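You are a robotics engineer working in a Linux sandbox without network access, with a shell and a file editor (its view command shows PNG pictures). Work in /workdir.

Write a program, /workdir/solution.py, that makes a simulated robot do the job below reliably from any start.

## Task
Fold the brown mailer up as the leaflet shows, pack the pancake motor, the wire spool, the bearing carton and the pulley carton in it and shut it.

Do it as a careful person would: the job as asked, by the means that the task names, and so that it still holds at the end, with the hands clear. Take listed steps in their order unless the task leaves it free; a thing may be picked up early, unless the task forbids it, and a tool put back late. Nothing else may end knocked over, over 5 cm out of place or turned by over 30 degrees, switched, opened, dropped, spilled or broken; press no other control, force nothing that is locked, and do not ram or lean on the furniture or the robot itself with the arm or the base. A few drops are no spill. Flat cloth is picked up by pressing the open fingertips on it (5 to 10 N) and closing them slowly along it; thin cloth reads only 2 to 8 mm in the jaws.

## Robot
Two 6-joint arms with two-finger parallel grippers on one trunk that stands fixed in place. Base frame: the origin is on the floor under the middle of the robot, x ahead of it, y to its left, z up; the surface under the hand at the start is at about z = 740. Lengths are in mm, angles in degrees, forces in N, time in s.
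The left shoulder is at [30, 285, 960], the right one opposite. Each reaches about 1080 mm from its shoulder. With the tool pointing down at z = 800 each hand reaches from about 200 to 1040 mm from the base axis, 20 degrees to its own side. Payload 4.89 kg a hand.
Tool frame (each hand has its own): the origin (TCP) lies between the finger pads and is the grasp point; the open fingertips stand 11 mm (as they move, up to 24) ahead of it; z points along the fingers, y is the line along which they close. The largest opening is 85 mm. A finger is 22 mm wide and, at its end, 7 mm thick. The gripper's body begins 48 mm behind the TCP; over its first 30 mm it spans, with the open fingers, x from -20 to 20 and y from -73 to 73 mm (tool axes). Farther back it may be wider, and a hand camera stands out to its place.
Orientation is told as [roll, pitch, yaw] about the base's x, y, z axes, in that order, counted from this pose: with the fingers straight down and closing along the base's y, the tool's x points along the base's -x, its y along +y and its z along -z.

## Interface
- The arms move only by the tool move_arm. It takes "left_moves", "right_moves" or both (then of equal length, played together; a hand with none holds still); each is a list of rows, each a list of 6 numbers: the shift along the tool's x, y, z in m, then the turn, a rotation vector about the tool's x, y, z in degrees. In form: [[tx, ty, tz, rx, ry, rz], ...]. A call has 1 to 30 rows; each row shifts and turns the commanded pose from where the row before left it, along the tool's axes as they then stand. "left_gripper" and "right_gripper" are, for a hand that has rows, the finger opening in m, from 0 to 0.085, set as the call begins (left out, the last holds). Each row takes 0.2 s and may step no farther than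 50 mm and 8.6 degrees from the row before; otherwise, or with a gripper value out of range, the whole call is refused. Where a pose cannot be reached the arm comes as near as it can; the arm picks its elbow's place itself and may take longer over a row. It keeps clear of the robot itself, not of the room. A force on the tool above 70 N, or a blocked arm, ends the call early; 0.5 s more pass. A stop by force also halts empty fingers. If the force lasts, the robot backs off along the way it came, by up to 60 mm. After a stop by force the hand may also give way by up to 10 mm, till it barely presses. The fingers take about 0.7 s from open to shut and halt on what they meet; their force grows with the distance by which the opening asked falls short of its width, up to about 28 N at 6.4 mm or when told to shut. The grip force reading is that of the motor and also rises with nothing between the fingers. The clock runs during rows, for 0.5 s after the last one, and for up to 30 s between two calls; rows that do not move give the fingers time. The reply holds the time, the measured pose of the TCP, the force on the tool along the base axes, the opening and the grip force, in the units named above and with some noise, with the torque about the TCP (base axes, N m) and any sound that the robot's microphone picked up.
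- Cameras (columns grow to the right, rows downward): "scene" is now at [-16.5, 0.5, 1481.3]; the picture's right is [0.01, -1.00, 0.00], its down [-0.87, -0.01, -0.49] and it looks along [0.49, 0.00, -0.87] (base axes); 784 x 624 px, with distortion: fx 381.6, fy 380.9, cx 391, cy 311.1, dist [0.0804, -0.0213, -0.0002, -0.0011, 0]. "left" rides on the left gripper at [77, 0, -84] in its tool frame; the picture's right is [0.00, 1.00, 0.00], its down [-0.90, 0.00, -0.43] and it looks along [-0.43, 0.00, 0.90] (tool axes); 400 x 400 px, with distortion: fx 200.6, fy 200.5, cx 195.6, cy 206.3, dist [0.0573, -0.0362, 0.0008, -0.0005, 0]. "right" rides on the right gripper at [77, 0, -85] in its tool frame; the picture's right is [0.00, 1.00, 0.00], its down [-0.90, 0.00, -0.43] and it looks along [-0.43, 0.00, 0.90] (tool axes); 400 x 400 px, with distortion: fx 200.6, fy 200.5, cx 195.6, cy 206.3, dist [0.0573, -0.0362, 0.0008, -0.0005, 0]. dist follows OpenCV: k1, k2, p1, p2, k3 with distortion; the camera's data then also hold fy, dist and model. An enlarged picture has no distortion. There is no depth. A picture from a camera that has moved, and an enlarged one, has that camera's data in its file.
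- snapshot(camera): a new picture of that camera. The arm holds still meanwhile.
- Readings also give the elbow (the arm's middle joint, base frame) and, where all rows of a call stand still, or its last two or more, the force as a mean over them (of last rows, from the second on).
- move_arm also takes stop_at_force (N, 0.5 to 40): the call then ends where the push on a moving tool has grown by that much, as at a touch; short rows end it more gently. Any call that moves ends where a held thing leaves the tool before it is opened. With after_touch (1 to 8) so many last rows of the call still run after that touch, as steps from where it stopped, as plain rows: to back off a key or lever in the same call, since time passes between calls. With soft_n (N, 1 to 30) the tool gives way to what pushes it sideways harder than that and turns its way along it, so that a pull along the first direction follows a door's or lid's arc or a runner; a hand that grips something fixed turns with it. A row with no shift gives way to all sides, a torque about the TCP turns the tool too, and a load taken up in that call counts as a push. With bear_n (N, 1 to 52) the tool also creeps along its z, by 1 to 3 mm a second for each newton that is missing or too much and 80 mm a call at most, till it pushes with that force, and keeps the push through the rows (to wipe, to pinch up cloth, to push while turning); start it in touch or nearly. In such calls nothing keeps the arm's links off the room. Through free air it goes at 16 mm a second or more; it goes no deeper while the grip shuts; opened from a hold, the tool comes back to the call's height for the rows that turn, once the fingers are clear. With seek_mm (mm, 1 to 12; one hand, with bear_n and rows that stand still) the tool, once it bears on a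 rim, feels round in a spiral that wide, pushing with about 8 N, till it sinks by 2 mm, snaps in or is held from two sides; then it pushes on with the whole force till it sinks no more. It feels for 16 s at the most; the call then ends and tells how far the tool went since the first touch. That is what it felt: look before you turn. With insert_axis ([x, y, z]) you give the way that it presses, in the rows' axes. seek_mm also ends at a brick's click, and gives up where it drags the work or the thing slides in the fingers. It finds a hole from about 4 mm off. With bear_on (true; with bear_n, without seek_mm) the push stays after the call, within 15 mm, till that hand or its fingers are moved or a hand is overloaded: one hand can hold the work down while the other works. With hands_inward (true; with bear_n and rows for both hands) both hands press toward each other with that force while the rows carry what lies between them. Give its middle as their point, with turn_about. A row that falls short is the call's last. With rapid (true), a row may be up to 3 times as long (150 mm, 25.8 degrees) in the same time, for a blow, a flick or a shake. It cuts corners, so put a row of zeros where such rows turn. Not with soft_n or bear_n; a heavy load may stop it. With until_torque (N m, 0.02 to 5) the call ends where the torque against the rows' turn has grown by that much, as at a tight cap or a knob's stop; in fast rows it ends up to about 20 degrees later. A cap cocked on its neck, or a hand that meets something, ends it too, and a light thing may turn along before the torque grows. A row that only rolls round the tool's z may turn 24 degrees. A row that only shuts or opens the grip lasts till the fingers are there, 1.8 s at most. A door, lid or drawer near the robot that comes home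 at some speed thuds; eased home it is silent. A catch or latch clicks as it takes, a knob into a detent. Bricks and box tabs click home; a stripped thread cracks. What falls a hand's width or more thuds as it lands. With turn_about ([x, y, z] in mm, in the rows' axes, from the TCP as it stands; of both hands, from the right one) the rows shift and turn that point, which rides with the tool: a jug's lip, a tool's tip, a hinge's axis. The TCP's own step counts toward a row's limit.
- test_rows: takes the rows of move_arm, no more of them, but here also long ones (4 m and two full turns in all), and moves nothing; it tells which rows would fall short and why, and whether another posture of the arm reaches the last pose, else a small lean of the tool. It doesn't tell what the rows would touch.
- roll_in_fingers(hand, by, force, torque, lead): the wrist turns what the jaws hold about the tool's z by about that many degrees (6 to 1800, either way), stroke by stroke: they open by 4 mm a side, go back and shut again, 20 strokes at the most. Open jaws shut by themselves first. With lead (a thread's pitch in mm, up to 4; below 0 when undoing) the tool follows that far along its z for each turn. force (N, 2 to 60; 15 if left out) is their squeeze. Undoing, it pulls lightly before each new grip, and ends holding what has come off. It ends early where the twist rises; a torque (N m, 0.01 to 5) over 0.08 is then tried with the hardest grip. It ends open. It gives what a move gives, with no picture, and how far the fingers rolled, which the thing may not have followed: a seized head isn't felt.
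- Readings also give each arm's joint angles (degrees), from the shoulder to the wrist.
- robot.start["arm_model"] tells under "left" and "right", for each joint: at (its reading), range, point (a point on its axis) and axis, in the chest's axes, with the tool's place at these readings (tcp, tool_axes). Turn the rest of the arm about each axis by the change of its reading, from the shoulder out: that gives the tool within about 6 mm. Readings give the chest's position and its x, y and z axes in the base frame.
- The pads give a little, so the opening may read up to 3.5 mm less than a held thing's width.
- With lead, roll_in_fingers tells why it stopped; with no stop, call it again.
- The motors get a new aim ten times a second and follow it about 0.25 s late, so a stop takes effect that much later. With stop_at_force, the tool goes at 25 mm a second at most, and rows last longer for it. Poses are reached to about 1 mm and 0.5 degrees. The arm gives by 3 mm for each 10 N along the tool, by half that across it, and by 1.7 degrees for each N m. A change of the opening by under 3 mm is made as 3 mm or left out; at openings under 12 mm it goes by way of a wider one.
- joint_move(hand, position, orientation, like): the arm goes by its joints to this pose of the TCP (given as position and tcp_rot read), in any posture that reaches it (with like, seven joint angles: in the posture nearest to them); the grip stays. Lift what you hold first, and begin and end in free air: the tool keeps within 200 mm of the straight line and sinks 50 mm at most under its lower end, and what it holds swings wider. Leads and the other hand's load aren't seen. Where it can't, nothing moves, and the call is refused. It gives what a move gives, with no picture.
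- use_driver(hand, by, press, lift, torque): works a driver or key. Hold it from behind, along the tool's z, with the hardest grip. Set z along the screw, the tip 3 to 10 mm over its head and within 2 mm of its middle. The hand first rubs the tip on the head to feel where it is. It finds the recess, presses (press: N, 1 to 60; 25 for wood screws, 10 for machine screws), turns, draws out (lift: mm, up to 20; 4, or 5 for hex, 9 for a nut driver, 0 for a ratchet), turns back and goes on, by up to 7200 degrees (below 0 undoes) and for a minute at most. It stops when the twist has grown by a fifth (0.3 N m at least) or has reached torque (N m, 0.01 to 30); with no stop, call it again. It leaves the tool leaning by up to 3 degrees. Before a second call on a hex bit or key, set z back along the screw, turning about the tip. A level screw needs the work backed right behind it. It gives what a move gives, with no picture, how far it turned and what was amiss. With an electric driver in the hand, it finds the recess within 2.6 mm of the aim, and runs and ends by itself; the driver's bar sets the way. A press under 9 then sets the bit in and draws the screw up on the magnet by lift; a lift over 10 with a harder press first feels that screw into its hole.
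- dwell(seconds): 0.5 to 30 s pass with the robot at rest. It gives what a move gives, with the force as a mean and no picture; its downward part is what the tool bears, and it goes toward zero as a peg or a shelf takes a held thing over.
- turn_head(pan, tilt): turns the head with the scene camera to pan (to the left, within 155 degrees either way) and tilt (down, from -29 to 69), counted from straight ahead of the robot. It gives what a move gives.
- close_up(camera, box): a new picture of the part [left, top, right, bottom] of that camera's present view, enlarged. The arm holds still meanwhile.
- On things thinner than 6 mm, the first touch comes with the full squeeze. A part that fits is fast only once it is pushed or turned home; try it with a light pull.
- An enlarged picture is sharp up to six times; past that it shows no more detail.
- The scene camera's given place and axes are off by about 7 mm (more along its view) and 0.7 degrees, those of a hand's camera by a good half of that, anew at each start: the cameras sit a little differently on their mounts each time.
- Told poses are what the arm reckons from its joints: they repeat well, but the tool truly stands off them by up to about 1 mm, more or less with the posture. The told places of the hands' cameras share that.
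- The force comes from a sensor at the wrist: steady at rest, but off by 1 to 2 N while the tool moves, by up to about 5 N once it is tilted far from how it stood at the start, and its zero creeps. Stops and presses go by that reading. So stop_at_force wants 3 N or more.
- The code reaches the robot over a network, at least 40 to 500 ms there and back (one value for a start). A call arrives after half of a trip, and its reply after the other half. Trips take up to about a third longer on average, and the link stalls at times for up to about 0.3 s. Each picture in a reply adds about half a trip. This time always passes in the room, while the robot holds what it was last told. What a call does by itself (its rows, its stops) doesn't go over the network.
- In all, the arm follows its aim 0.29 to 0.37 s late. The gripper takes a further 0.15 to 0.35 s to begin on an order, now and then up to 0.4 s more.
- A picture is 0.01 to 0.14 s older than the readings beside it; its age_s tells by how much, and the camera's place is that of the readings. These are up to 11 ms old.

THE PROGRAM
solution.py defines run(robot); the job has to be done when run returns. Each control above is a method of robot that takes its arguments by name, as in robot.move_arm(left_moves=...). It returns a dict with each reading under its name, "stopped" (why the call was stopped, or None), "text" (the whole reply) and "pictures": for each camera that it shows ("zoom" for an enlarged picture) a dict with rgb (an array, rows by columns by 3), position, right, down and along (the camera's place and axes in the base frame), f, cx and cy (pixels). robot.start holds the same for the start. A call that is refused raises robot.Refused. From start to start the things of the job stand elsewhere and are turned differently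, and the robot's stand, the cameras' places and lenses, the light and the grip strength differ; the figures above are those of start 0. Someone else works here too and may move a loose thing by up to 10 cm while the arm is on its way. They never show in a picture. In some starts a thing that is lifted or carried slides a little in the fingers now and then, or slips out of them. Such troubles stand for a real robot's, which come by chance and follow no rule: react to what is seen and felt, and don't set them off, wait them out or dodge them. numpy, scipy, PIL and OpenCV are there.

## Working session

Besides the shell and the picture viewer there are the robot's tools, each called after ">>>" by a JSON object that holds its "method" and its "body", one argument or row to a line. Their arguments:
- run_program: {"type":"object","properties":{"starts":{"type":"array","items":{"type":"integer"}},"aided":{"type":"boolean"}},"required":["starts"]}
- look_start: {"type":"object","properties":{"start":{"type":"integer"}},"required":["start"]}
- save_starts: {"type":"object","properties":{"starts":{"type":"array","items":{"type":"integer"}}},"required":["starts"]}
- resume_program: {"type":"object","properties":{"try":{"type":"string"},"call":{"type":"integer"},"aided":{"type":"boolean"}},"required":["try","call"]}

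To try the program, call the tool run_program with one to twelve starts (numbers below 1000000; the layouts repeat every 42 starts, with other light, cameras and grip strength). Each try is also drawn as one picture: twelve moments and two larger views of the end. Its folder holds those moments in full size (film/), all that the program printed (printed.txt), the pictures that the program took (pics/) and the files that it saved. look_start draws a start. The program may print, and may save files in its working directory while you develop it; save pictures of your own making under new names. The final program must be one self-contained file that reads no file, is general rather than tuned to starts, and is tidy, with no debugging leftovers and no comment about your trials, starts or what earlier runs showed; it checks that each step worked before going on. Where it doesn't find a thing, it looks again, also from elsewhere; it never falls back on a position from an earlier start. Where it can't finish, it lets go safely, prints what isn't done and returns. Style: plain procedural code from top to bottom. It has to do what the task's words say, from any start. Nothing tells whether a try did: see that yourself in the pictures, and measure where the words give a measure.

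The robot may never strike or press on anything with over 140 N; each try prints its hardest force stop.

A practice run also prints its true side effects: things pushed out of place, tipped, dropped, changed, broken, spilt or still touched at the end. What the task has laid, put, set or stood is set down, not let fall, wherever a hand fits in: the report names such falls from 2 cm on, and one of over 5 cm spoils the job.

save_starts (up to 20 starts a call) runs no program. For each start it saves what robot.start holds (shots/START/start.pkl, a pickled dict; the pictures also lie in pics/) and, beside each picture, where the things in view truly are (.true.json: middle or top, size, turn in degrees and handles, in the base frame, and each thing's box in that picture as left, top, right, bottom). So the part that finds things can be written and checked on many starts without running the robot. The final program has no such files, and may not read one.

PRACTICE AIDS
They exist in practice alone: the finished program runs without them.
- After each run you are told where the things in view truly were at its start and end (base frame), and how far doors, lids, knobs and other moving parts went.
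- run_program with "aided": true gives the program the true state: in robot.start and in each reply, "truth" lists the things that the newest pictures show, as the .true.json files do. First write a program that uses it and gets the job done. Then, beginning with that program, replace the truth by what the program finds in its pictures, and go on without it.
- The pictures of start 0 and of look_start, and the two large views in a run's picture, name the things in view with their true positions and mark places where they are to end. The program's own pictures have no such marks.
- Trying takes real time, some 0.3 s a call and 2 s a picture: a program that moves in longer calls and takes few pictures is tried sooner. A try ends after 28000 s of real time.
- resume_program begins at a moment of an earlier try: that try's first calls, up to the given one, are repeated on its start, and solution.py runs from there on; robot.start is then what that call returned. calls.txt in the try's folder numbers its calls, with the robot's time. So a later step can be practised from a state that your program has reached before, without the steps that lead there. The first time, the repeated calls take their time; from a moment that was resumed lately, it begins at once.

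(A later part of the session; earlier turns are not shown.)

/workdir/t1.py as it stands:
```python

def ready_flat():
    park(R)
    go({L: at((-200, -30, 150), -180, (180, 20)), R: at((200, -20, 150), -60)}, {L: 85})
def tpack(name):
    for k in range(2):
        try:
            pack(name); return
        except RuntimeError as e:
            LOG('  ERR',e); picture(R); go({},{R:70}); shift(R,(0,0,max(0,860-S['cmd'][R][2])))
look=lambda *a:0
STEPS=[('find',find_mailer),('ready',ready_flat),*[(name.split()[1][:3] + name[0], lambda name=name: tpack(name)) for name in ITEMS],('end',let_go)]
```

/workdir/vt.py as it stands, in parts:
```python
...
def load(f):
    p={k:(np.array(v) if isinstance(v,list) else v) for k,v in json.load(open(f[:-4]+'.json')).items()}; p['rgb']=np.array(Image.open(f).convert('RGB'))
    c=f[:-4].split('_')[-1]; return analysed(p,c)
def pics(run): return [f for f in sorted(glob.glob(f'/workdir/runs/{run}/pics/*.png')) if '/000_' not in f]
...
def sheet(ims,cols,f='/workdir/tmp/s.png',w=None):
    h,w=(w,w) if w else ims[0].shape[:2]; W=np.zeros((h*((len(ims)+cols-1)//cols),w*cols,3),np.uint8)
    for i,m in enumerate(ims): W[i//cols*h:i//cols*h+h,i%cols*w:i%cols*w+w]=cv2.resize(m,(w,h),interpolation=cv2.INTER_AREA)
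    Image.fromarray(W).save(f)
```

>>> {"method": "run_program", "body": {
  "starts": [1,2,3,4,5,6,7,19],
  "aided": true
}}

```text
start 1: the program ran to its end; ended at 129 s after 81 calls; force stops 0; side effects: none; picture: runs/032_start1/film.png
truly, at the start (base frame, mm): brown mailer middle [363.0, 155.0, 741.0], turned -115.0 degrees; pancake motor middle [402.0, -145.0, 764.0], turned -91.0 degrees; brown mailer inside top [367.0, 153.0, 743.0], turned -115.0 degrees; wire spool middle [400.0, -221.0, 758.0], turned -91.0 degrees; bearing carton middle [318.0, -143.0, 758.0], turned -91.0 degrees; pulley carton middle [316.0, -219.0, 759.0], turned -91.0 degrees; mailer leaflet middle [765.0, 143.0, 873.0], turned -90.0 degrees; spares board middle [359.0, -182.0, 744.0], turned -91.0 degrees; brown mailer left lid wing middle [561.0, 178.0, 741.0], turned to 0.0 degrees (shut 90.0, open 0.0); brown mailer tuck flap middle [590.0, 51.0, 741.0], turned to -0.0 degrees (shut 90.0, open 0.0); brown mailer lid middle [517.0, 84.0, 741.0], turned to -0.0 degrees (shut 90.0, open 0.0); brown mailer left back ear middle [487.0, 224.0, 741.0], turned to 0.0 degrees (shut 90.0, open 0.0); brown mailer right lid wing middle [475.0, -10.0, 741.0], turned to 0.0 degrees (shut 90.0, open 0.0); brown mailer back wall middle [441.0, 119.0, 741.0], turned to -0.0 degrees (shut 90.0, open 0.0); brown mailer left outer wall middle [414.0, 266.0, 741.0], turned to -0.0 degrees (shut 90.0, open 0.0); brown mailer left wall top middle [427.0, 296.0, 741.0], turned to 0.0 degrees (shut 90.0, open 0.0)
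truly, at the end (base frame, mm): brown mailer middle [363.0, 155.0, 741.0], turned -115.0 degrees; pancake motor middle [383.0, 199.0, 758.0], turned -115.0 degrees; brown mailer inside top [367.0, 153.0, 743.0], turned -115.0 degrees; wire spool middle [384.0, 144.0, 752.0], turned -116.0 degrees; bearing carton middle [342.0, 163.0, 752.0], turned -114.0 degrees; pulley carton middle [342.0, 109.0, 753.0], turned -115.0 degrees; spares board middle [359.0, -182.0, 744.0], turned -91.0 degrees; brown mailer right lid wing middle [475.0, -10.0, 742.0], turned to 0.0 degrees (shut 90.0, open 0.0); brown mailer left inner wall middle [441.0, 325.0, 742.0], turned to -0.0 degrees (shut 90.0, open 0.0); brown mailer right back ear middle [392.0, 16.0, 742.0], turned to 0.0 degrees (shut 90.0, open 0.0); brown mailer left wall top middle [427.0, 296.0, 742.0], turned to -0.0 degrees (shut 90.0, open 0.0); brown mailer right inner wall middle [285.0, -15.0, 742.0], turned to -0.0 degrees (shut 90.0, open 0.0); brown mailer left outer wall middle [414.0, 266.0, 742.0], turned to 0.0 degrees (shut 90.0, open 0.0); brown mailer right wall top middle [298.0, 14.0, 742.0], turned to -0.0 degrees (shut 90.0, open 0.0); brown mailer left front ear middle [334.0, 295.0, 742.0], turned to 0.0 degrees (shut 90.0, open 0.0); brown mailer right outer wall middle [312.0, 44.0, 742.0], turned to 0.0 degrees (shut 90.0, open 0.0)
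truly, parts that move: brown mailer left lid wing turns from 90 (shut) to 0 (open) degrees: 0 at the start, 0 to 0 on the way, 0 at the end; brown mailer tuck flap turns from 90 (shut) to 0 (open) degrees: -0 at the start, -0 to -0 on the way, -0 at the end; brown mailer lid turns from 90 (shut) to 0 (open) degrees: -0 at the start, -0 to -0 on the way, -0 at the end; brown mailer left back ear turns from 90 (shut) to 0 (open) degrees: 0 at the start, 0 to 0 on the way, 0 at the end; brown mailer right lid wing turns from 90 (shut) to 0 (open) degrees: 0 at the start, 0 to 0 on the way, 0 at the end; brown mailer back wall turns from 90 (shut) to 0 (open) degrees: -0 at the start, -0 to -0 on the way, 0 at the end; brown mailer left outer wall turns from 90 (shut) to 0 (open) degrees: -0 at the start, -0 to -0 on the way, 0 at the end; brown mailer left wall top turns from 90 (shut) to 0 (open) degrees: 0 at the start, 0 to 0 on the way, -0 at the end

start 2: the program ran to its end; ended at 120 s after 81 calls; force stops 0; side effects: none; picture: runs/032_start2/film.png
truly, at the start (base frame, mm): brown mailer middle [334.0, 206.0, 741.0], turned -108.0 degrees; pancake motor middle [368.0, -141.0, 764.0], turned -64.0 degrees; brown mailer inside top [338.0, 205.0, 743.0], turned -108.0 degrees; wire spool middle [401.0, -210.0, 758.0], turned -64.0 degrees; bearing carton middle [293.0, -178.0, 758.0], turned -64.0 degrees; pulley carton middle [325.0, -246.0, 759.0], turned -64.0 degrees; mailer leaflet middle [787.0, 164.0, 873.0], turned -85.0 degrees; brown mailer tuck flap middle [572.0, 129.0, 741.0], turned to -0.0 degrees (shut 90.0, open 0.0); brown mailer left lid wing middle [528.0, 251.0, 741.0], turned to 0.0 degrees (shut 90.0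, open 0.0); brown mailer lid middle [495.0, 153.0, 741.0], turned to -0.0 degrees (shut 90.0, open 0.0); brown mailer back wall middle [416.0, 179.0, 741.0], turned to -0.0 degrees (shut 90.0, open 0.0); brown mailer left back ear middle [450.0, 289.0, 741.0], turned to 0.0 degrees (shut 90.0, open 0.0); brown mailer right lid wing middle [464.0, 55.0, 741.0], turned to 0.0 degrees (shut 90.0, open 0.0); brown mailer right back ear middle [379.0, 71.0, 741.0], turned to 0.0 degrees (shut 90.0, open 0.0); brown mailer left outer wall middle [372.0, 322.0, 741.0], turned to -0.0 degrees (shut 90.0, open 0.0); brown mailer left wall top middle [382.0, 353.0, 741.0], turned to 0.0 degrees (shut 90.0, open 0.0)
truly, at the end (base frame, mm): brown mailer middle [334.0, 206.0, 741.0], turned -108.0 degrees; pancake motor middle [348.0, 252.0, 758.0], turned -108.0 degrees; brown mailer inside top [338.0, 205.0, 743.0], turned -108.0 degrees; wire spool middle [355.0, 197.0, 752.0], turned -82.0 degrees; bearing carton middle [313.0, 211.0, 752.0], turned -108.0 degrees; pulley carton middle [318.0, 157.0, 753.0], turned -108.0 degrees; brown mailer left inner wall middle [392.0, 383.0, 742.0], turned to -0.0 degrees (shut 90.0, open 0.0); spares board middle [347.0, -194.0, 744.0], turned -64.0 degrees; brown mailer left wall top middle [382.0, 353.0, 742.0], turned to -0.0 degrees (shut 90.0, open 0.0); brown mailer left outer wall middle [372.0, 322.0, 742.0], turned to 0.0 degrees (shut 90.0, open 0.0); brown mailer left back ear middle [450.0, 289.0, 742.0], turned to 0.0 degrees (shut 90.0, open 0.0); brown mailer right lid wing middle [464.0, 55.0, 742.0], turned to 0.0 degrees (shut 90.0, open 0.0); brown mailer left front ear middle [290.0, 341.0, 742.0], turned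 to 0.0 degrees (shut 90.0, open 0.0); brown mailer right back ear middle [379.0, 71.0, 742.0], turned to 0.0 degrees (shut 90.0, open 0.0); brown mailer right inner wall middle [277.0, 28.0, 742.0], turned to -0.0 degrees (shut 90.0, open 0.0); brown mailer left lid wing middle [528.0, 251.0, 741.0], turned to 0.0 degrees (shut 90.0, open 0.0)
truly, parts that move: brown mailer tuck flap turns from 90 (shut) to 0 (open) degrees: -0 at the start, -0 to -0 on the way, -0 at the end; brown mailer left lid wing turns from 90 (shut) to 0 (open) degrees: 0 at the start, 0 to 0 on the way, 0 at the end; brown mailer lid turns from 90 (shut) to 0 (open) degrees: -0 at the start, -0 to -0 on the way, -0 at the end; brown mailer back wall turns from 90 (shut) to 0 (open) degrees: -0 at the start, -0 to -0 on the way, 0 at the end; brown mailer left back ear turns from 90 (shut) to 0 (open) degrees: 0 at the start, 0 to 0 on the way, 0 at the end; brown mailer right lid wing turns from 90 (shut) to 0 (open) degrees: 0 at the start, 0 to 0 on the way, 0 at the end; brown mailer right back ear turns from 90 (shut) to 0 (open) degrees: 0 at the start, 0 to 0 on the way, 0 at the end; brown mailer left outer wall turns from 90 (shut) to 0 (open) degrees: -0 at the start, -0 to -0 on the way, 0 at the end

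start 3: the program ran to its end; ended at 129 s after 81 calls; force stops 0; side effects: none; picture: runs/032_start3/film.png
truly, at the start (base frame, mm): brown mailer middle [377.0, 165.0, 741.0], turned -108.0 degrees; pancake motor middle [386.0, -124.0, 764.0], turned -70.0 degrees; brown mailer inside top [381.0, 164.0, 743.0], turned -108.0 degrees; wire spool middle [412.0, -195.0, 758.0], turned -70.0 degrees; bearing carton middle [307.0, -153.0, 758.0], turned -70.0 degrees; pulley carton middle [333.0, -224.0, 759.0], turned -70.0 degrees; brown mailer left lid wing middle [571.0, 209.0, 741.0], turned to 0.0 degrees (shut 90.0, open 0.0); brown mailer left back ear middle [493.0, 248.0, 741.0], turned to 0.0 degrees (shut 90.0, open 0.0); mailer leaflet middle [755.0, 155.0, 873.0], turned -92.0 degrees; brown mailer lid middle [538.0, 112.0, 741.0], turned to -0.0 degrees (shut 90.0, open 0.0); brown mailer back wall middle [458.0, 138.0, 741.0], turned to -0.0 degrees (shut 90.0, open 0.0); brown mailer tuck flap middle [614.0, 86.0, 741.0], turned to -0.0 degrees (shut 90.0, open 0.0); brown mailer left outer wall middle [416.0, 281.0, 741.0], turned to -0.0 degrees (shut 90.0, open 0.0); brown mailer left wall top middle [426.0, 312.0, 741.0], turned to 0.0 degrees (shut 90.0, open 0.0); brown mailer left inner wall middle [436.0, 342.0, 741.0], turned to 0.0 degrees (shut 90.0, open 0.0); brown mailer right lid wing middle [506.0, 13.0, 741.0], turned to 0.0 degrees (shut 90.0, open 0.0)
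truly, at the end (base frame, mm): brown mailer middle [377.0, 165.0, 741.0], turned -108.0 degrees; pancake motor middle [391.0, 211.0, 758.0], turned -108.0 degrees; brown mailer inside top [381.0, 164.0, 743.0], turned -108.0 degrees; wire spool middle [399.0, 155.0, 752.0], turned -88.0 degrees; bearing carton middle [356.0, 170.0, 752.0], turned -109.0 degrees; pulley carton middle [360.0, 116.0, 753.0], turned -108.0 degrees; spares board middle [359.0, -174.0, 744.0], turned -70.0 degrees; brown mailer left inner wall middle [436.0, 342.0, 742.0], turned to -0.0 degrees (shut 90.0, open 0.0); brown mailer left wall top middle [426.0, 312.0, 742.0], turned to -0.0 degrees (shut 90.0, open 0.0); brown mailer right back ear middle [421.0, 30.0, 742.0], turned to 0.0 degrees (shut 90.0, open 0.0); brown mailer right lid wing middle [506.0, 13.0, 742.0], turned to 0.0 degrees (shut 90.0, open 0.0); brown mailer right inner wall middle [318.0, -12.0, 742.0], turned to -0.0 degrees (shut 90.0, open 0.0); brown mailer left outer wall middle [416.0, 281.0, 742.0], turned to 0.0 degrees (shut 90.0, open 0.0); brown mailer right wall top middle [328.0, 18.0, 742.0], turned to -0.0 degrees (shut 90.0, open 0.0); brown mailer left front ear middle [333.0, 301.0, 742.0], turned to 0.0 degrees (shut 90.0, open 0.0); brown mailer right outer wall middle [338.0, 49.0, 742.0], turned to 0.0 degrees (shut 90.0, open 0.0)
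truly, parts that move: brown mailer left lid wing turns from 90 (shut) to 0 (open) degrees: 0 at the start, 0 to 0 on the way, 0 at the end; brown mailer left back ear turns from 90 (shut) to 0 (open) degrees: 0 at the start, 0 to 0 on the way, 0 at the end; brown mailer lid turns from 90 (shut) to 0 (open) degrees: -0 at the start, -0 to -0 on the way, -0 at the end; brown mailer back wall turns from 90 (shut) to 0 (open) degrees: -0 at the start, -0 to -0 on the way, 0 at the end; brown mailer tuck flap turns from 90 (shut) to 0 (open) degrees: -0 at the start, -0 to -0 on the way, -0 at the end; brown mailer left outer wall turns from 90 (shut) to 0 (open) degrees: -0 at the start, -0 to -0 on the way, 0 at the end; brown mailer left wall top turns from 90 (shut) to 0 (open) degrees: 0 at the start, 0 to 0 on the way, -0 at the end; brown mailer left inner wall turns from 90 (shut) to 0 (open) degrees: 0 at the start, 0 to 0 on the way, -0 at the end

start 4: the program ran to its end; ended at 126 s after 77 calls; force stops 0; side effects: none; picture: runs/032_start4/film.png
truly, at the start (base frame, mm): brown mailer middle [359.0, 172.0, 741.0], turned -78.0 degrees; pancake motor middle [443.0, -157.0, 764.0], turned -97.0 degrees; brown mailer inside top [363.0, 173.0, 743.0], turned -78.0 degrees; wire spool middle [434.0, -233.0, 758.0], turned -97.0 degrees; bearing carton middle [360.0, -147.0, 758.0], turned -97.0 degrees; pulley carton middle [350.0, -222.0, 759.0], turned -97.0 degrees; brown mailer lid middle [524.0, 208.0, 741.0], turned to -0.0 degrees (shut 90.0, open 0.0); brown mailer back wall middle [443.0, 190.0, 741.0], turned to -0.0 degrees (shut 90.0, open 0.0); brown mailer tuck flap middle [603.0, 225.0, 741.0], turned to -0.0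 degrees (shut 90.0, open 0.0); brown mailer left lid wing middle [503.0, 309.0, 741.0], turned to 0.0 degrees (shut 90.0, open 0.0); brown mailer right lid wing middle [547.0, 107.0, 741.0], turned to 0.0 degrees (shut 90.0, open 0.0); mailer leaflet middle [754.0, 148.0, 873.0], turned -80.0 degrees; brown mailer left back ear middle [416.0, 302.0, 741.0], turned to 0.0 degrees (shut 90.0, open 0.0); brown mailer right back ear middle [466.0, 78.0, 741.0], turned to 0.0 degrees (shut 90.0, open 0.0); brown mailer left outer wall middle [333.0, 291.0, 741.0], turned to -0.0 degrees (shut 90.0, open 0.0); brown mailer right outer wall middle [385.0, 52.0, 741.0], turned to -0.0 degrees (shut 90.0, open 0.0)
truly, at the end (base frame, mm): brown mailer middle [359.0, 172.0, 741.0], turned -78.0 degrees; pancake motor middle [349.0, 220.0, 758.0], turned -78.0 degrees; brown mailer inside top [363.0, 173.0, 743.0], turned -78.0 degrees; wire spool middle [383.0, 175.0, 752.0], turned -85.0 degrees; bearing carton middle [339.0, 165.0, 752.0], turned -78.0 degrees; pulley carton middle [370.0, 122.0, 753.0], turned -78.0 degrees; spares board middle [397.0, -190.0, 744.0], turned -97.0 degrees; brown mailer right inner wall middle [399.0, -11.0, 742.0], turned to -0.0 degrees (shut 90.0, open 0.0); brown mailer right wall top middle [392.0, 21.0, 742.0], turned to -0.0 degrees (shut 90.0, open 0.0); brown mailer left lid wing middle [503.0, 309.0, 742.0], turned to 0.0 degrees (shut 90.0, open 0.0); brown mailer left back ear middle [416.0, 302.0, 742.0], turned to 0.0 degrees (shut 90.0, open 0.0); brown mailer right outer wall middle [385.0, 52.0, 742.0], turned to 0.0 degrees (shut 90.0, open 0.0); brown mailer left inner wall middle [319.0, 354.0, 742.0], turned to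 -0.0 degrees (shut 90.0, open 0.0); brown mailer left wall top middle [326.0, 323.0, 742.0], turned to -0.0 degrees (shut 90.0, open 0.0); brown mailer right back ear middle [466.0, 78.0, 742.0], turned to 0.0 degrees (shut 90.0, open 0.0); brown mailer right front ear middle [301.0, 42.0, 742.0], turned to 0.0 degrees (shut 90.0, open 0.0)
truly, parts that move: brown mailer lid turns from 90 (shut) to 0 (open) degrees: -0 at the start, -0 to -0 on the way, -0 at the end; brown mailer back wall turns from 90 (shut) to 0 (open) degrees: -0 at the start, -0 to -0 on the way, 0 at the end; brown mailer tuck flap turns from 90 (shut) to 0 (open) degrees: -0 at the start, -0 to -0 on the way, -0 at the end; brown mailer left lid wing turns from 90 (shut) to 0 (open) degrees: 0 at the start, 0 to 0 on the way, 0 at the end; brown mailer right lid wing turns from 90 (shut) to 0 (open) degrees: 0 at the start, 0 to 0 on the way, 0 at the end; brown mailer left back ear turns from 90 (shut) to 0 (open) degrees: 0 at the start, 0 to 0 on the way, 0 at the end; brown mailer right back ear turns from 90 (shut) to 0 (open) degrees: 0 at the start, 0 to 0 on the way, 0 at the end; brown mailer left outer wall turns from 90 (shut) to 0 (open) degrees: -0 at the start, -0 to -0 on the way, 0 at the end

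start 5: the program ran to its end; ended at 125 s after 77 calls; force stops 0; side effects: none; picture: runs/032_start5/film.png
truly, at the start (base frame, mm): brown mailer middle [308.0, 211.0, 741.0], turned -94.0 degrees; pancake motor middle [451.0, -177.0, 764.0], turned -109.0 degrees; brown mailer inside top [312.0, 211.0, 743.0], turned -94.0 degrees; wire spool middle [426.0, -249.0, 758.0], turned -109.0 degrees; bearing carton middle [371.0, -149.0, 758.0], turned -109.0 degrees; pulley carton middle [346.0, -221.0, 759.0], turned -109.0 degrees; spares board middle [399.0, -199.0, 744.0], turned -109.0 degrees; mailer leaflet middle [742.0, 199.0, 873.0], turned -79.0 degrees; brown mailer tuck flap middle [557.0, 193.0, 741.0], turned to -0.0 degrees (shut 90.0, open 0.0); brown mailer right lid wing middle [470.0, 96.0, 741.0], turned to 0.0 degrees (shut 90.0, open 0.0); brown mailer lid middle [477.0, 199.0, 741.0], turned to -0.0 degrees (shut 90.0, open 0.0); brown mailer back wall middle [393.0, 205.0, 741.0], turned to -0.0 degrees (shut 90.0, open 0.0); brown mailer right back ear middle [384.0, 91.0, 741.0], turned to 0.0 degrees (shut 90.0, open 0.0); brown mailer left lid wing middle [485.0, 302.0, 741.0], turned to 0.0 degrees (shut 90.0, open 0.0); brown mailer left back ear middle [400.0, 320.0, 741.0], turned to 0.0 degrees (shut 90.0, open 0.0); brown mailer right inner wall middle [295.0, 25.0, 741.0], turned to 0.0 degrees (shut 90.0, open 0.0)
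truly, at the end (base frame, mm): brown mailer middle [308.0, 211.0, 741.0], turned -94.0 degrees; pancake motor middle [311.0, 260.0, 758.0], turned -94.0 degrees; brown mailer inside top [312.0, 211.0, 743.0], turned -94.0 degrees; wire spool middle [331.0, 209.0, 752.0], turned -113.0 degrees; bearing carton middle [286.0, 212.0, 752.0], turned -94.0 degrees; pulley carton middle [304.0, 161.0, 753.0], turned -95.0 degrees; spares board middle [399.0, -199.0, 744.0], turned -109.0 degrees; brown mailer left inner wall middle [321.0, 397.0, 742.0], turned to -0.0 degrees (shut 90.0, open 0.0); brown mailer left back ear middle [400.0, 320.0, 742.0], turned to 0.0 degrees (shut 90.0, open 0.0); brown mailer left wall top middle [319.0, 366.0, 742.0], turned to -0.0 degrees (shut 90.0, open 0.0); brown mailer left lid wing middle [485.0, 302.0, 741.0], turned to 0.0 degrees (shut 90.0, open 0.0); brown mailer left outer wall middle [317.0, 334.0, 742.0], turned to 0.0 degrees (shut 90.0, open 0.0); brown mailer right inner wall middle [295.0, 25.0, 742.0], turned to -0.0 degrees (shut 90.0, open 0.0); brown mailer right back ear middle [384.0, 91.0, 742.0], turned to 0.0 degrees (shut 90.0, open 0.0); brown mailer right lid wing middle [470.0, 96.0, 742.0], turned to 0.0 degrees (shut 90.0, open 0.0); brown mailer right wall top middle [297.0, 57.0, 742.0], turned to -0.0 degrees (shut 90.0, open 0.0)
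truly, parts that move: brown mailer tuck flap turns from 90 (shut) to 0 (open) degrees: -0 at the start, -0 to -0 on the way, -0 at the end; brown mailer right lid wing turns from 90 (shut) to 0 (open) degrees: 0 at the start, 0 to 0 on the way, 0 at the end; brown mailer lid turns from 90 (shut) to 0 (open) degrees: -0 at the start, -0 to -0 on the way, -0 at the end; brown mailer back wall turns from 90 (shut) to 0 (open) degrees: -0 at the start, -0 to -0 on the way, 0 at the end; brown mailer right back ear turns from 90 (shut) to 0 (open) degrees: 0 at the start, 0 to 0 on the way, 0 at the end; brown mailer left lid wing turns from 90 (shut) to 0 (open) degrees: 0 at the start, 0 to 0 on the way, 0 at the end; brown mailer left back ear turns from 90 (shut) to 0 (open) degrees: 0 at the start, 0 to 0 on the way, 0 at the end; brown mailer right inner wall turns from 90 (shut) to 0 (open) degrees: 0 at the start, 0 to 0 on the way, -0 at the end

start 6: the program ran to its end; ended at 140 s after 77 calls; force stops 0; side effects: none; picture: runs/032_start6/film.png
truly, at the start (base frame, mm): brown mailer middle [306.0, 207.0, 741.0], turned -87.0 degrees; pancake motor middle [407.0, -124.0, 764.0], turned -94.0 degrees; brown mailer inside top [310.0, 207.0, 743.0], turned -87.0 degrees; wire spool middle [401.0, -200.0, 758.0], turned -94.0 degrees; bearing carton middle [323.0, -118.0, 758.0], turned -94.0 degrees; pulley carton middle [317.0, -193.0, 759.0], turned -94.0 degrees; spares board middle [362.0, -159.0, 744.0], turned -94.0 degrees; brown mailer tuck flap middle [555.0, 221.0, 741.0], turned to -0.0 degrees (shut 90.0, open 0.0); brown mailer lid middle [475.0, 216.0, 741.0], turned to -0.0 degrees (shut 90.0, open 0.0); brown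 mailer right lid wing middle [481.0, 113.0, 741.0], turned to 0.0 degrees (shut 90.0, open 0.0); brown mailer left lid wing middle [470.0, 319.0, 741.0], turned to 0.0 degrees (shut 90.0, open 0.0); brown mailer back wall middle [391.0, 212.0, 741.0], turned to -0.0 degrees (shut 90.0, open 0.0); mailer leaflet middle [788.0, 177.0, 873.0], turned -100.0 degrees; brown mailer right back ear middle [396.0, 97.0, 741.0], turned to 0.0 degrees (shut 90.0, open 0.0); brown mailer left back ear middle [384.0, 326.0, 741.0], turned to 0.0 degrees (shut 90.0, open 0.0); brown mailer right outer wall middle [312.0, 85.0, 741.0], turned to -0.0 degrees (shut 90.0, open 0.0)
truly, at the end (base frame, mm): brown mailer middle [306.0, 207.0, 741.0], turned -87.0 degrees; pancake motor middle [304.0, 255.0, 758.0], turned -87.0 degrees; brown mailer inside top [310.0, 207.0, 743.0], turned -87.0 degrees; wire spool middle [329.0, 206.0, 752.0], turned -92.0 degrees; bearing carton middle [284.0, 204.0, 752.0], turned -88.0 degrees; pulley carton middle [309.0, 157.0, 753.0], turned -86.0 degrees; spares board middle [362.0, -159.0, 744.0], turned -94.0 degrees; brown mailer left lid wing middle [470.0, 319.0, 741.0], turned to 0.0 degrees (shut 90.0, open 0.0); brown mailer left back ear middle [384.0, 326.0, 742.0], turned to 0.0 degrees (shut 90.0, open 0.0); brown mailer right inner wall middle [316.0, 21.0, 742.0], turned to -0.0 degrees (shut 90.0, open 0.0); brown mailer left inner wall middle [296.0, 393.0, 742.0], turned to -0.0 degrees (shut 90.0, open 0.0); brown mailer left wall top middle [297.0, 362.0, 742.0], turned to -0.0 degrees (shut 90.0, open 0.0); brown mailer right wall top middle [314.0, 52.0, 742.0], turned to -0.0 degrees (shut 90.0, open 0.0); brown mailer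 left outer wall middle [299.0, 329.0, 741.0], turned to 0.0 degrees (shut 90.0, open 0.0); brown mailer right back ear middle [396.0, 97.0, 742.0], turned to 0.0 degrees (shut 90.0, open 0.0); blue shop towel middle [520.0, 677.0, 754.0], its own corners [[543.0, 669.0, 741.0], [576.0, 736.0, 743.0], [553.0, 695.0, 761.0], [436.0, 594.0, 741.0]], 29% lying open
truly, parts that move: brown mailer tuck flap turns from 90 (shut) to 0 (open) degrees: -0 at the start, -0 to -0 on the way, -0 at the end; brown mailer lid turns from 90 (shut) to 0 (open) degrees: -0 at the start, -0 to -0 on the way, -0 at the end; brown mailer right lid wing turns from 90 (shut) to 0 (open) degrees: 0 at the start, 0 to 0 on the way, 0 at the end; brown mailer left lid wing turns from 90 (shut) to 0 (open) degrees: 0 at the start, 0 to 0 on the way, 0 at the end; brown mailer back wall turns from 90 (shut) to 0 (open) degrees: -0 at the start, -0 to -0 on the way, 0 at the end; brown mailer right back ear turns from 90 (shut) to 0 (open) degrees: 0 at the start, 0 to 0 on the way, 0 at the end; brown mailer left back ear turns from 90 (shut) to 0 (open) degrees: 0 at the start, 0 to 0 on the way, 0 at the end; brown mailer right outer wall turns from 90 (shut) to 0 (open) degrees: -0 at the start, -0 to -0 on the way, 0 at the end

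start 7: the program ran to its end; ended at 168 s after 89 calls; force stops 0; side effects: none; picture: runs/032_start7/film.png
truly, at the start (base frame, mm): brown mailer middle [385.0, 189.0, 741.0], turned -75.0 degrees; pancake motor middle [417.0, -171.0, 764.0], turned -125.0 degrees; brown mailer inside top [389.0, 190.0, 743.0], turned -75.0 degrees; wire spool middle [374.0, -234.0, 758.0], turned -125.0 degrees; bearing carton middle [348.0, -123.0, 758.0], turned -125.0 degrees; pulley carton middle [305.0, -186.0, 759.0], turned -125.0 degrees; brown mailer right lid wing middle [577.0, 134.0, 741.0], turned to 0.0 degrees (shut 90.0, open 0.0); brown mailer lid middle [549.0, 234.0, 741.0], turned to -0.0 degrees (shut 90.0, open 0.0); mailer leaflet middle [773.0, 155.0, 873.0], turned -88.0 degrees; brown mailer back wall middle [468.0, 212.0, 741.0], turned to -0.0 degrees (shut 90.0, open 0.0); brown mailer right back ear middle [497.0, 100.0, 741.0], turned to 0.0 degrees (shut 90.0, open 0.0); brown mailer tuck flap middle [626.0, 255.0, 741.0], turned to -0.0 degrees (shut 90.0, open 0.0); brown mailer right outer wall middle [417.0, 71.0, 741.0], turned to -0.0 degrees (shut 90.0, open 0.0); brown mailer left lid wing middle [522.0, 334.0, 741.0], turned to 0.0 degrees (shut 90.0, open 0.0); brown mailer right wall top middle [426.0, 40.0, 741.0], turned to 0.0 degrees (shut 90.0, open 0.0); brown mailer left back ear middle [436.0, 322.0, 741.0], turned to 0.0 degrees (shut 90.0, open 0.0)
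truly, at the end (base frame, mm): brown mailer middle [385.0, 189.0, 741.0], turned -75.0 degrees; pancake motor middle [371.0, 236.0, 758.0], turned -74.0 degrees; brown mailer inside top [389.0, 190.0, 743.0], turned -75.0 degrees; wire spool middle [409.0, 194.0, 752.0], turned -108.0 degrees; bearing carton middle [366.0, 182.0, 752.0], turned -74.0 degrees; pulley carton middle [398.0, 141.0, 753.0], turned -74.0 degrees; spares board middle [361.0, -178.0, 744.0], turned -125.0 degrees; brown mailer right inner wall middle [434.0, 9.0, 742.0], turned to -0.0 degrees (shut 90.0, open 0.0); brown mailer left back ear middle [436.0, 322.0, 742.0], turned to 0.0 degrees (shut 90.0, open 0.0); brown mailer left lid wing middle [522.0, 334.0, 742.0], turned to 0.0 degrees (shut 90.0, open 0.0); brown mailer left inner wall middle [336.0, 369.0, 742.0], turned to -0.0 degrees (shut 90.0, open 0.0); brown mailer right wall top middle [426.0, 40.0, 742.0], turned to -0.0 degrees (shut 90.0, open 0.0); brown mailer left wall top middle [344.0, 338.0, 742.0], turned to -0.0 degrees (shut 90.0, open 0.0); brown mailer left outer wall middle [353.0, 307.0, 742.0], turned to 0.0 degrees (shut 90.0, open 0.0); brown mailer right outer wall middle [417.0, 71.0, 742.0], turned to 0.0 degrees (shut 90.0, open 0.0); brown mailer right front ear middle [334.0, 56.0, 742.0], turned to 0.0 degrees (shut 90.0, open 0.0)
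truly, parts that move: brown mailer right lid wing turns from 90 (shut) to 0 (open) degrees: 0 at the start, 0 to 0 on the way, -0 at the end; brown mailer lid turns from 90 (shut) to 0 (open) degrees: -0 at the start, -0 to -0 on the way, -0 at the end; brown mailer back wall turns from 90 (shut) to 0 (open) degrees: -0 at the start, -0 to -0 on the way, 0 at the end; brown mailer right back ear turns from 90 (shut) to 0 (open) degrees: 0 at the start, 0 to 0 on the way, 0 at the end; brown mailer tuck flap turns from 90 (shut) to 0 (open) degrees: -0 at the start, -0 to -0 on the way, -0 at the end; brown mailer right outer wall turns from 90 (shut) to 0 (open) degrees: -0 at the start, -0 to -0 on the way, 0 at the end; brown mailer left lid wing turns from 90 (shut) to 0 (open) degrees: 0 at the start, 0 to 0 on the way, 0 at the end; brown mailer right wall top turns from 90 (shut) to 0 (open) degrees: 0 at the start, 0 to 0 on the way, -0 at the end

start 19: the program ran to its end; ended at 139 s after 81 calls; force stops 0; side effects: none; picture: runs/032_start19/film.png
truly, at the start (base frame, mm): brown mailer middle [360.0, 179.0, 741.0], turned -113.0 degrees; pancake motor middle [395.0, -147.0, 764.0], turned -78.0 degrees; brown mailer inside top [363.0, 178.0, 743.0], turned -113.0 degrees; wire spool middle [411.0, -221.0, 758.0], turned -78.0 degrees; bearing carton middle [313.0, -164.0, 758.0], turned -78.0 degrees; pulley carton middle [328.0, -239.0, 759.0], turned -78.0 degrees; mailer leaflet middle [753.0, 180.0, 873.0], turned -99.0 degrees; brown mailer lid middle [515.0, 113.0, 741.0], turned to -0.0 degrees (shut 90.0, open 0.0); brown mailer tuck flap middle [589.0, 81.0, 741.0], turned to -0.0 degrees (shut 90.0, open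 0.0); brown mailer left lid wing middle [557.0, 207.0, 741.0], turned to 0.0 degrees (shut 90.0, open 0.0); brown mailer back wall middle [438.0, 146.0, 741.0], turned to -0.0 degrees (shut 90.0, open 0.0); brown mailer right lid wing middle [476.0, 17.0, 741.0], turned to 0.0 degrees (shut 90.0, open 0.0); brown mailer left back ear middle [482.0, 252.0, 741.0], turned to 0.0 degrees (shut 90.0, open 0.0); brown mailer right back ear middle [392.0, 41.0, 741.0], turned to 0.0 degrees (shut 90.0, open 0.0); brown mailer left outer wall middle [408.0, 292.0, 741.0], turned to -0.0 degrees (shut 90.0, open 0.0); brown mailer left wall top middle [421.0, 322.0, 741.0], turned to 0.0 degrees (shut 90.0, open 0.0)
truly, at the end (base frame, mm): brown mailer middle [360.0, 179.0, 741.0], turned -113.0 degrees; pancake motor middle [379.0, 224.0, 758.0], turned -113.0 degrees; brown mailer inside top [363.0, 178.0, 743.0], turned -113.0 degrees; wire spool middle [381.0, 167.0, 752.0], turned -101.0 degrees; bearing carton middle [340.0, 186.0, 752.0], turned -113.0 degrees; pulley carton middle [340.0, 133.0, 753.0], turned -113.0 degrees; spares board middle [362.0, -193.0, 744.0], turned -78.0 degrees; brown mailer left inner wall middle [434.0, 351.0, 742.0], turned to -0.0 degrees (shut 90.0, open 0.0); brown mailer left wall top middle [421.0, 322.0, 742.0], turned to -0.0 degrees (shut 90.0, open 0.0); brown mailer right lid wing middle [476.0, 17.0, 742.0], turned to 0.0 degrees (shut 90.0, open 0.0); brown mailer left outer wall middle [408.0, 292.0, 741.0], turned to 0.0 degrees (shut 90.0, open 0.0); brown mailer right back ear middle [392.0, 41.0, 742.0], turned to 0.0 degrees (shut 90.0, open 0.0); brown mailer left front ear middle [328.0, 318.0, 741.0], turned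 to 0.0 degrees (shut 90.0, open 0.0); brown mailer right inner wall middle [286.0, 8.0, 742.0], turned to -0.0 degrees (shut 90.0, open 0.0); brown mailer left back ear middle [482.0, 252.0, 742.0], turned to 0.0 degrees (shut 90.0, open 0.0); brown mailer right wall top middle [299.0, 37.0, 742.0], turned to -0.0 degrees (shut 90.0, open 0.0)
truly, parts that move: brown mailer lid turns from 90 (shut) to 0 (open) degrees: -0 at the start, -0 to -0 on the way, -0 at the end; brown mailer tuck flap turns from 90 (shut) to 0 (open) degrees: -0 at the start, -0 to -0 on the way, -0 at the end; brown mailer left lid wing turns from 90 (shut) to 0 (open) degrees: 0 at the start, 0 to 0 on the way, 0 at the end; brown mailer back wall turns from 90 (shut) to 0 (open) degrees: -0 at the start, -0 to -0 on the way, 0 at the end; brown mailer right lid wing turns from 90 (shut) to 0 (open) degrees: 0 at the start, 0 to 0 on the way, 0 at the end; brown mailer left back ear turns from 90 (shut) to 0 (open) degrees: 0 at the start, 0 to 0 on the way, 0 at the end; brown mailer right back ear turns from 90 (shut) to 0 (open) degrees: 0 at the start, 0 to 0 on the way, 0 at the end; brown mailer left outer wall turns from 90 (shut) to 0 (open) degrees: -0 at the start, -0 to -0 on the way, 0 at the end
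```

```bash
cd /workdir; for s in 1 2 7 19; do echo START $s; grep -v '^==' runs/032_start$s/log.txt | sed 's/  */ /g' | cut -c1-230; done; grep -l 'FAIL\|ERR\|!!' runs/032*/log.txt
```

```text
START 1
 fix [ 5.1 3.5 -3.6 0.1 -0.2 0.3] [-2.2 1.7 2.1 -0.1 -0. 0.8]
 spot#8 PM:[44.4 42.1]f9e[ 0.5 -1.6 1.4] WS:[44.8 43.2]f9e[0.6 0.5 0. ] BC:[49.8 35.7]f9e[ 2.7 -0.3 -0.3]
 spot#9 PM:[41.6 40.8]f9e[ 1. -3.7 -0.4] WS:[44.4 43.3]f9e[1. 0.2 0. ]
 spot#11 PM:[44.5 42. ]f9e[ 0.4 -1.6 1.6] BC:[49.7 35.6]f9e[ 2.5 -0.2 -0.3]
 spot#12 PC:[47.5 28.1]f9e[1.3 3.3 0.5] BC:[48.3 32.3]f9e[ 1.1 0.2 -0.5]
 spot#14 PM:[44.1 42.2]f9e[ 0.8 -1.4 1.1] PC:[42.2 31.3]f9e[3.1 0.6 1. ]
 spot#15 PM:[41.1 40.9]f9e[-0.2 0.6 -0.1]
 spot#17
 spot#18
 spot#19 PC:[44.9 27.8]f9e[ 1.1 -1.7 1.1]
 spot#20 PC:[42.4 27.6]f9e[-0.5 1. -0.1]
START 2
 fix [-0.2 -1.2 4.3 -0.3 -0.2 -0.2] [ -0.1 -2.8 -10. -0.4 0.1 0.1]
 spot#8 WS:[43.5 43.5]f9e[-0. -0.3 0. ] PM:[43.3 42.2]f9e[ 0.9 -2. -0.8] PC:[43. 32.1]f9e[ 2.3 1. -0.5]
 spot#9 WS:[43.9 43.7]f9e[0.9 0.1 0. ] PM:[41.5 41.1]f9e[ 2. -3.6 0.2]
 spot#11 PM:[43.1 42.2]f9e[ 1.3 -1.9 -0.6] PC:[43.2 32.4]f9e[ 2.8 1.1 -1.1]
 spot#12 PM:[43.6 42.7]f9e[ 1.8 4.3 -0.3]
 spot#13 PM:[42.7 42.3]f9e[-1.3 -5.4 -1.1] PC:[37. 23.5]f9e[-2.8 0.4 -2. ] BC:[57. 33.9]f9e[-0.1 -0.3 -1.3]
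 spot#14 PC:[47.4 27.4]f9e[-0.7 3.1 -0.6] BC:[48.7 31.9]f9e[-0.1 0.8 -1.1]
 spot#16 PM:[43.1 42.4]f9e[ 1.2 -1.5 -0.4] PC:[43. 32.3]f9e[2.7 1.4 0.1]
 spot#17 PM:[41.1 40.4]f9e[-0.3 0.2 -0.2]
 spot#19 PC:[42.9 32.3]f9e[ 2.6 1.1 -0.6]
 spot#20 PC:[41.8 28.3]f9e[-0.7 0.5 -0.2]
START 7
 fix [ 1.9 2.6 0.9 -0.2 -0.1 -0.1] [ 4.9 4. -2.4 -0.4 0. 0.3]
 !! 37.8 ["left hand out of reach, approached as far as the arm can: row 6 (row 6: the arm would meet the robot's body; short by 11.0 mm and 2.0 degrees)"]
 spot#8 PM:[42.8 42.5]f9e[-1.3 -0.7 0.3] WS:[44.2 44.1]f9e[-0.1 0.3 0. ] BC:[49.5 35.5]f9e[ 0.5 -1.9 0.8]
 spot#9 PM:[41.5 41.1]f9e[-2.4 -3.7 0.1] WS:[44.3 43.9]f9e[-0.2 0.2 0. ] BC:[54.5 37.7]f9e[ 1.9 -3.1 0.4]
 spot#11 PM:[42.8 42.4]f9e[-1. -0.7 0.9] BC:[49.5 35.6]f9e[ 0.8 -2. 0.6]
 spot#12 PC:[48. 29.1]f9e[1.7 1.8 1.5] BC:[48.4 32. ]f9e[-0.3 -1.1 1.1]
 spot#14 PM:[42.8 42.5]f9e[-1.2 -0.8 0.9]
 spot#15 PM:[41.2 40.3]f9e[-0.3 0.3 1.1]
 spot#17
 spot#18
 spot#19 PC:[42.6 32.3]f9e[-0.6 -3.6 2.4]
 spot#20
 spot#21
 spot#22
 spot#23 PC:[33.6 27.4]f9e[-3.9 3.3 1.3]
 spot#24 PC:[41.9 29.7]f9e[-0.1 0.4 1.4]
START 19
 fix [ 1.8 2. 4.7 0.1 -0.3 -0.1] [ 1.6 4.5 0.4 0.4 -0.4 -0.2]
 spot#8 WS:[44.4 44.2]f9e[0.7 0.3 0. ] PM:[44.4 43.3]f9e[ 1.3 -0.7 -1. ] PC:[43.4 31.9]f9e[ 3.3 1.9 -0.8]
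 spot#9 WS:[44.3 43.9]f9e[0.8 0.3 0. ] PM:[41.6 41. ]f9e[ 2.3 -2.6 -0.2]
 spot#11 PM:[43.9 43.3]f9e[ 1.2 -0.6 -0.8] PC:[43.2 31.9]f9e[ 3.4 2.1 -0. ]
 spot#12 PM:[45.7 42.6]f9e[ 1. 5.2 -0.5] WS:[51.2 45.2]f3e[ 1.6 -2.5 0. ]
 spot#13 PM:[46.8 44.2]f9e[-0.3 -2.5 -0.5] PC:[42.9 27. ]f9e[ 1.7 -0.8 -0.6] BC:[55.6 33.7]f9e[ 1.5 -1.3 -1.3]
 spot#14 PC:[47.5 28.1]f9e[ 0.8 3.8 -0.9] BC:[48.4 32.1]f9e[ 0.9 0.4 -1.1]
 spot#16 PM:[45.1 43.5]f9e[ 1.5 -0.1 -0.1] PC:[43.4 31.9]f9e[3.5 2. 0. ]
 spot#17 PM:[41.2 40.7]f9e[-0.1 0.9 -0.1]
 spot#19 PC:[43.5 31.9]f9e[ 3.6 2.1 -0. ]
 spot#20 PC:[42.9 28. ]f9e[ 0. 1.4 -0.7]
runs/032_start4/log.txt
runs/032_start6/log.txt
runs/032_start7/log.txt
```

```bash
cd /workdir && grep -h 'FAIL\|ERR\|!!' runs/032*/log.txt | cut -c1-200; for s in 3 4 5 6; do grep spot runs/032_start$s/log.txt | sed 's/:\[[^]]*\]f9e\[[^]]*\]//g' | tr '\n' ' '; echo; done; cat > tmp/e7.py <<'E'
exec(open('/workdir/vt.py').read())
ims=[]
for s,n in ((1,8),(1,17),(7,17),(7,20),(2,12),(2,11)):
    v=load(pics(f'032_start{s}')[n-1])
    red,blue,light=v['red'],v['blue'],v['light']
    m=np.zeros((400,400,3),np.uint8)
    m[v['mat']]=(0,90,0); m[v['card']]=(120,70,20)
    m[~v['mat']&~v['card']&(light>.25)]=255
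    m[(blue>.33)&(red<.1)]=(0,0,255); m[(red+blue<-.22)&(red>.1)]=(255,255,0); m[(red>.6)&(blue>0)]=(255,0,0)
    ims+=[v['rgb'][:240,80:320],m[:240,80:320]]
sheet(ims,4,w=400)
E
python3 tmp/e7.py
```

```text
  !! 32.6 ["left hand out of reach, approached as far as the arm can: row 6 (row 6: the arm would meet the robot's body; short by 22.0 mm and 3.0 degrees)"]
  !! 36.4 ["left hand out of reach, approached as far as the arm can: row 7 (row 7: the arm would meet the robot's body; short by 23.0 mm and 3.0 degrees)"]
  !! 37.8 ["left hand out of reach, approached as far as the arm can: row 6 (row 6: the arm would meet the robot's body; short by 11.0 mm and 2.0 degrees)"]
  spot#8 WS PM PC   spot#9 WS PM   spot#11 PM PC   spot#12 WS:[49.6 44.2]f3e[ 0.7 -3.9  0. ] PM   spot#13 PM PC BC   spot#14 PC BC   spot#16 PM PC   spot#17 PM   spot#19 PC   spot#20 PC 
  spot#8 PM WS BC PC   spot#9 PM WS   spot#11 PM BC PC   spot#12 PC BC   spot#14 PM PC   spot#15 PM   spot#17 PC   spot#18 PC 
  spot#8 PM WS BC PC   spot#9 PM WS   spot#11 PM BC PC   spot#12 PC BC   spot#14 PM PC   spot#15 PM   spot#17 PC   spot#18 PC 
  spot#8 PM WS BC   spot#9 PM WS   spot#11 PM BC PC   spot#12 PM BC PC   spot#14 PM PC   spot#15 PM   spot#17 PC   spot#18 PC 
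```

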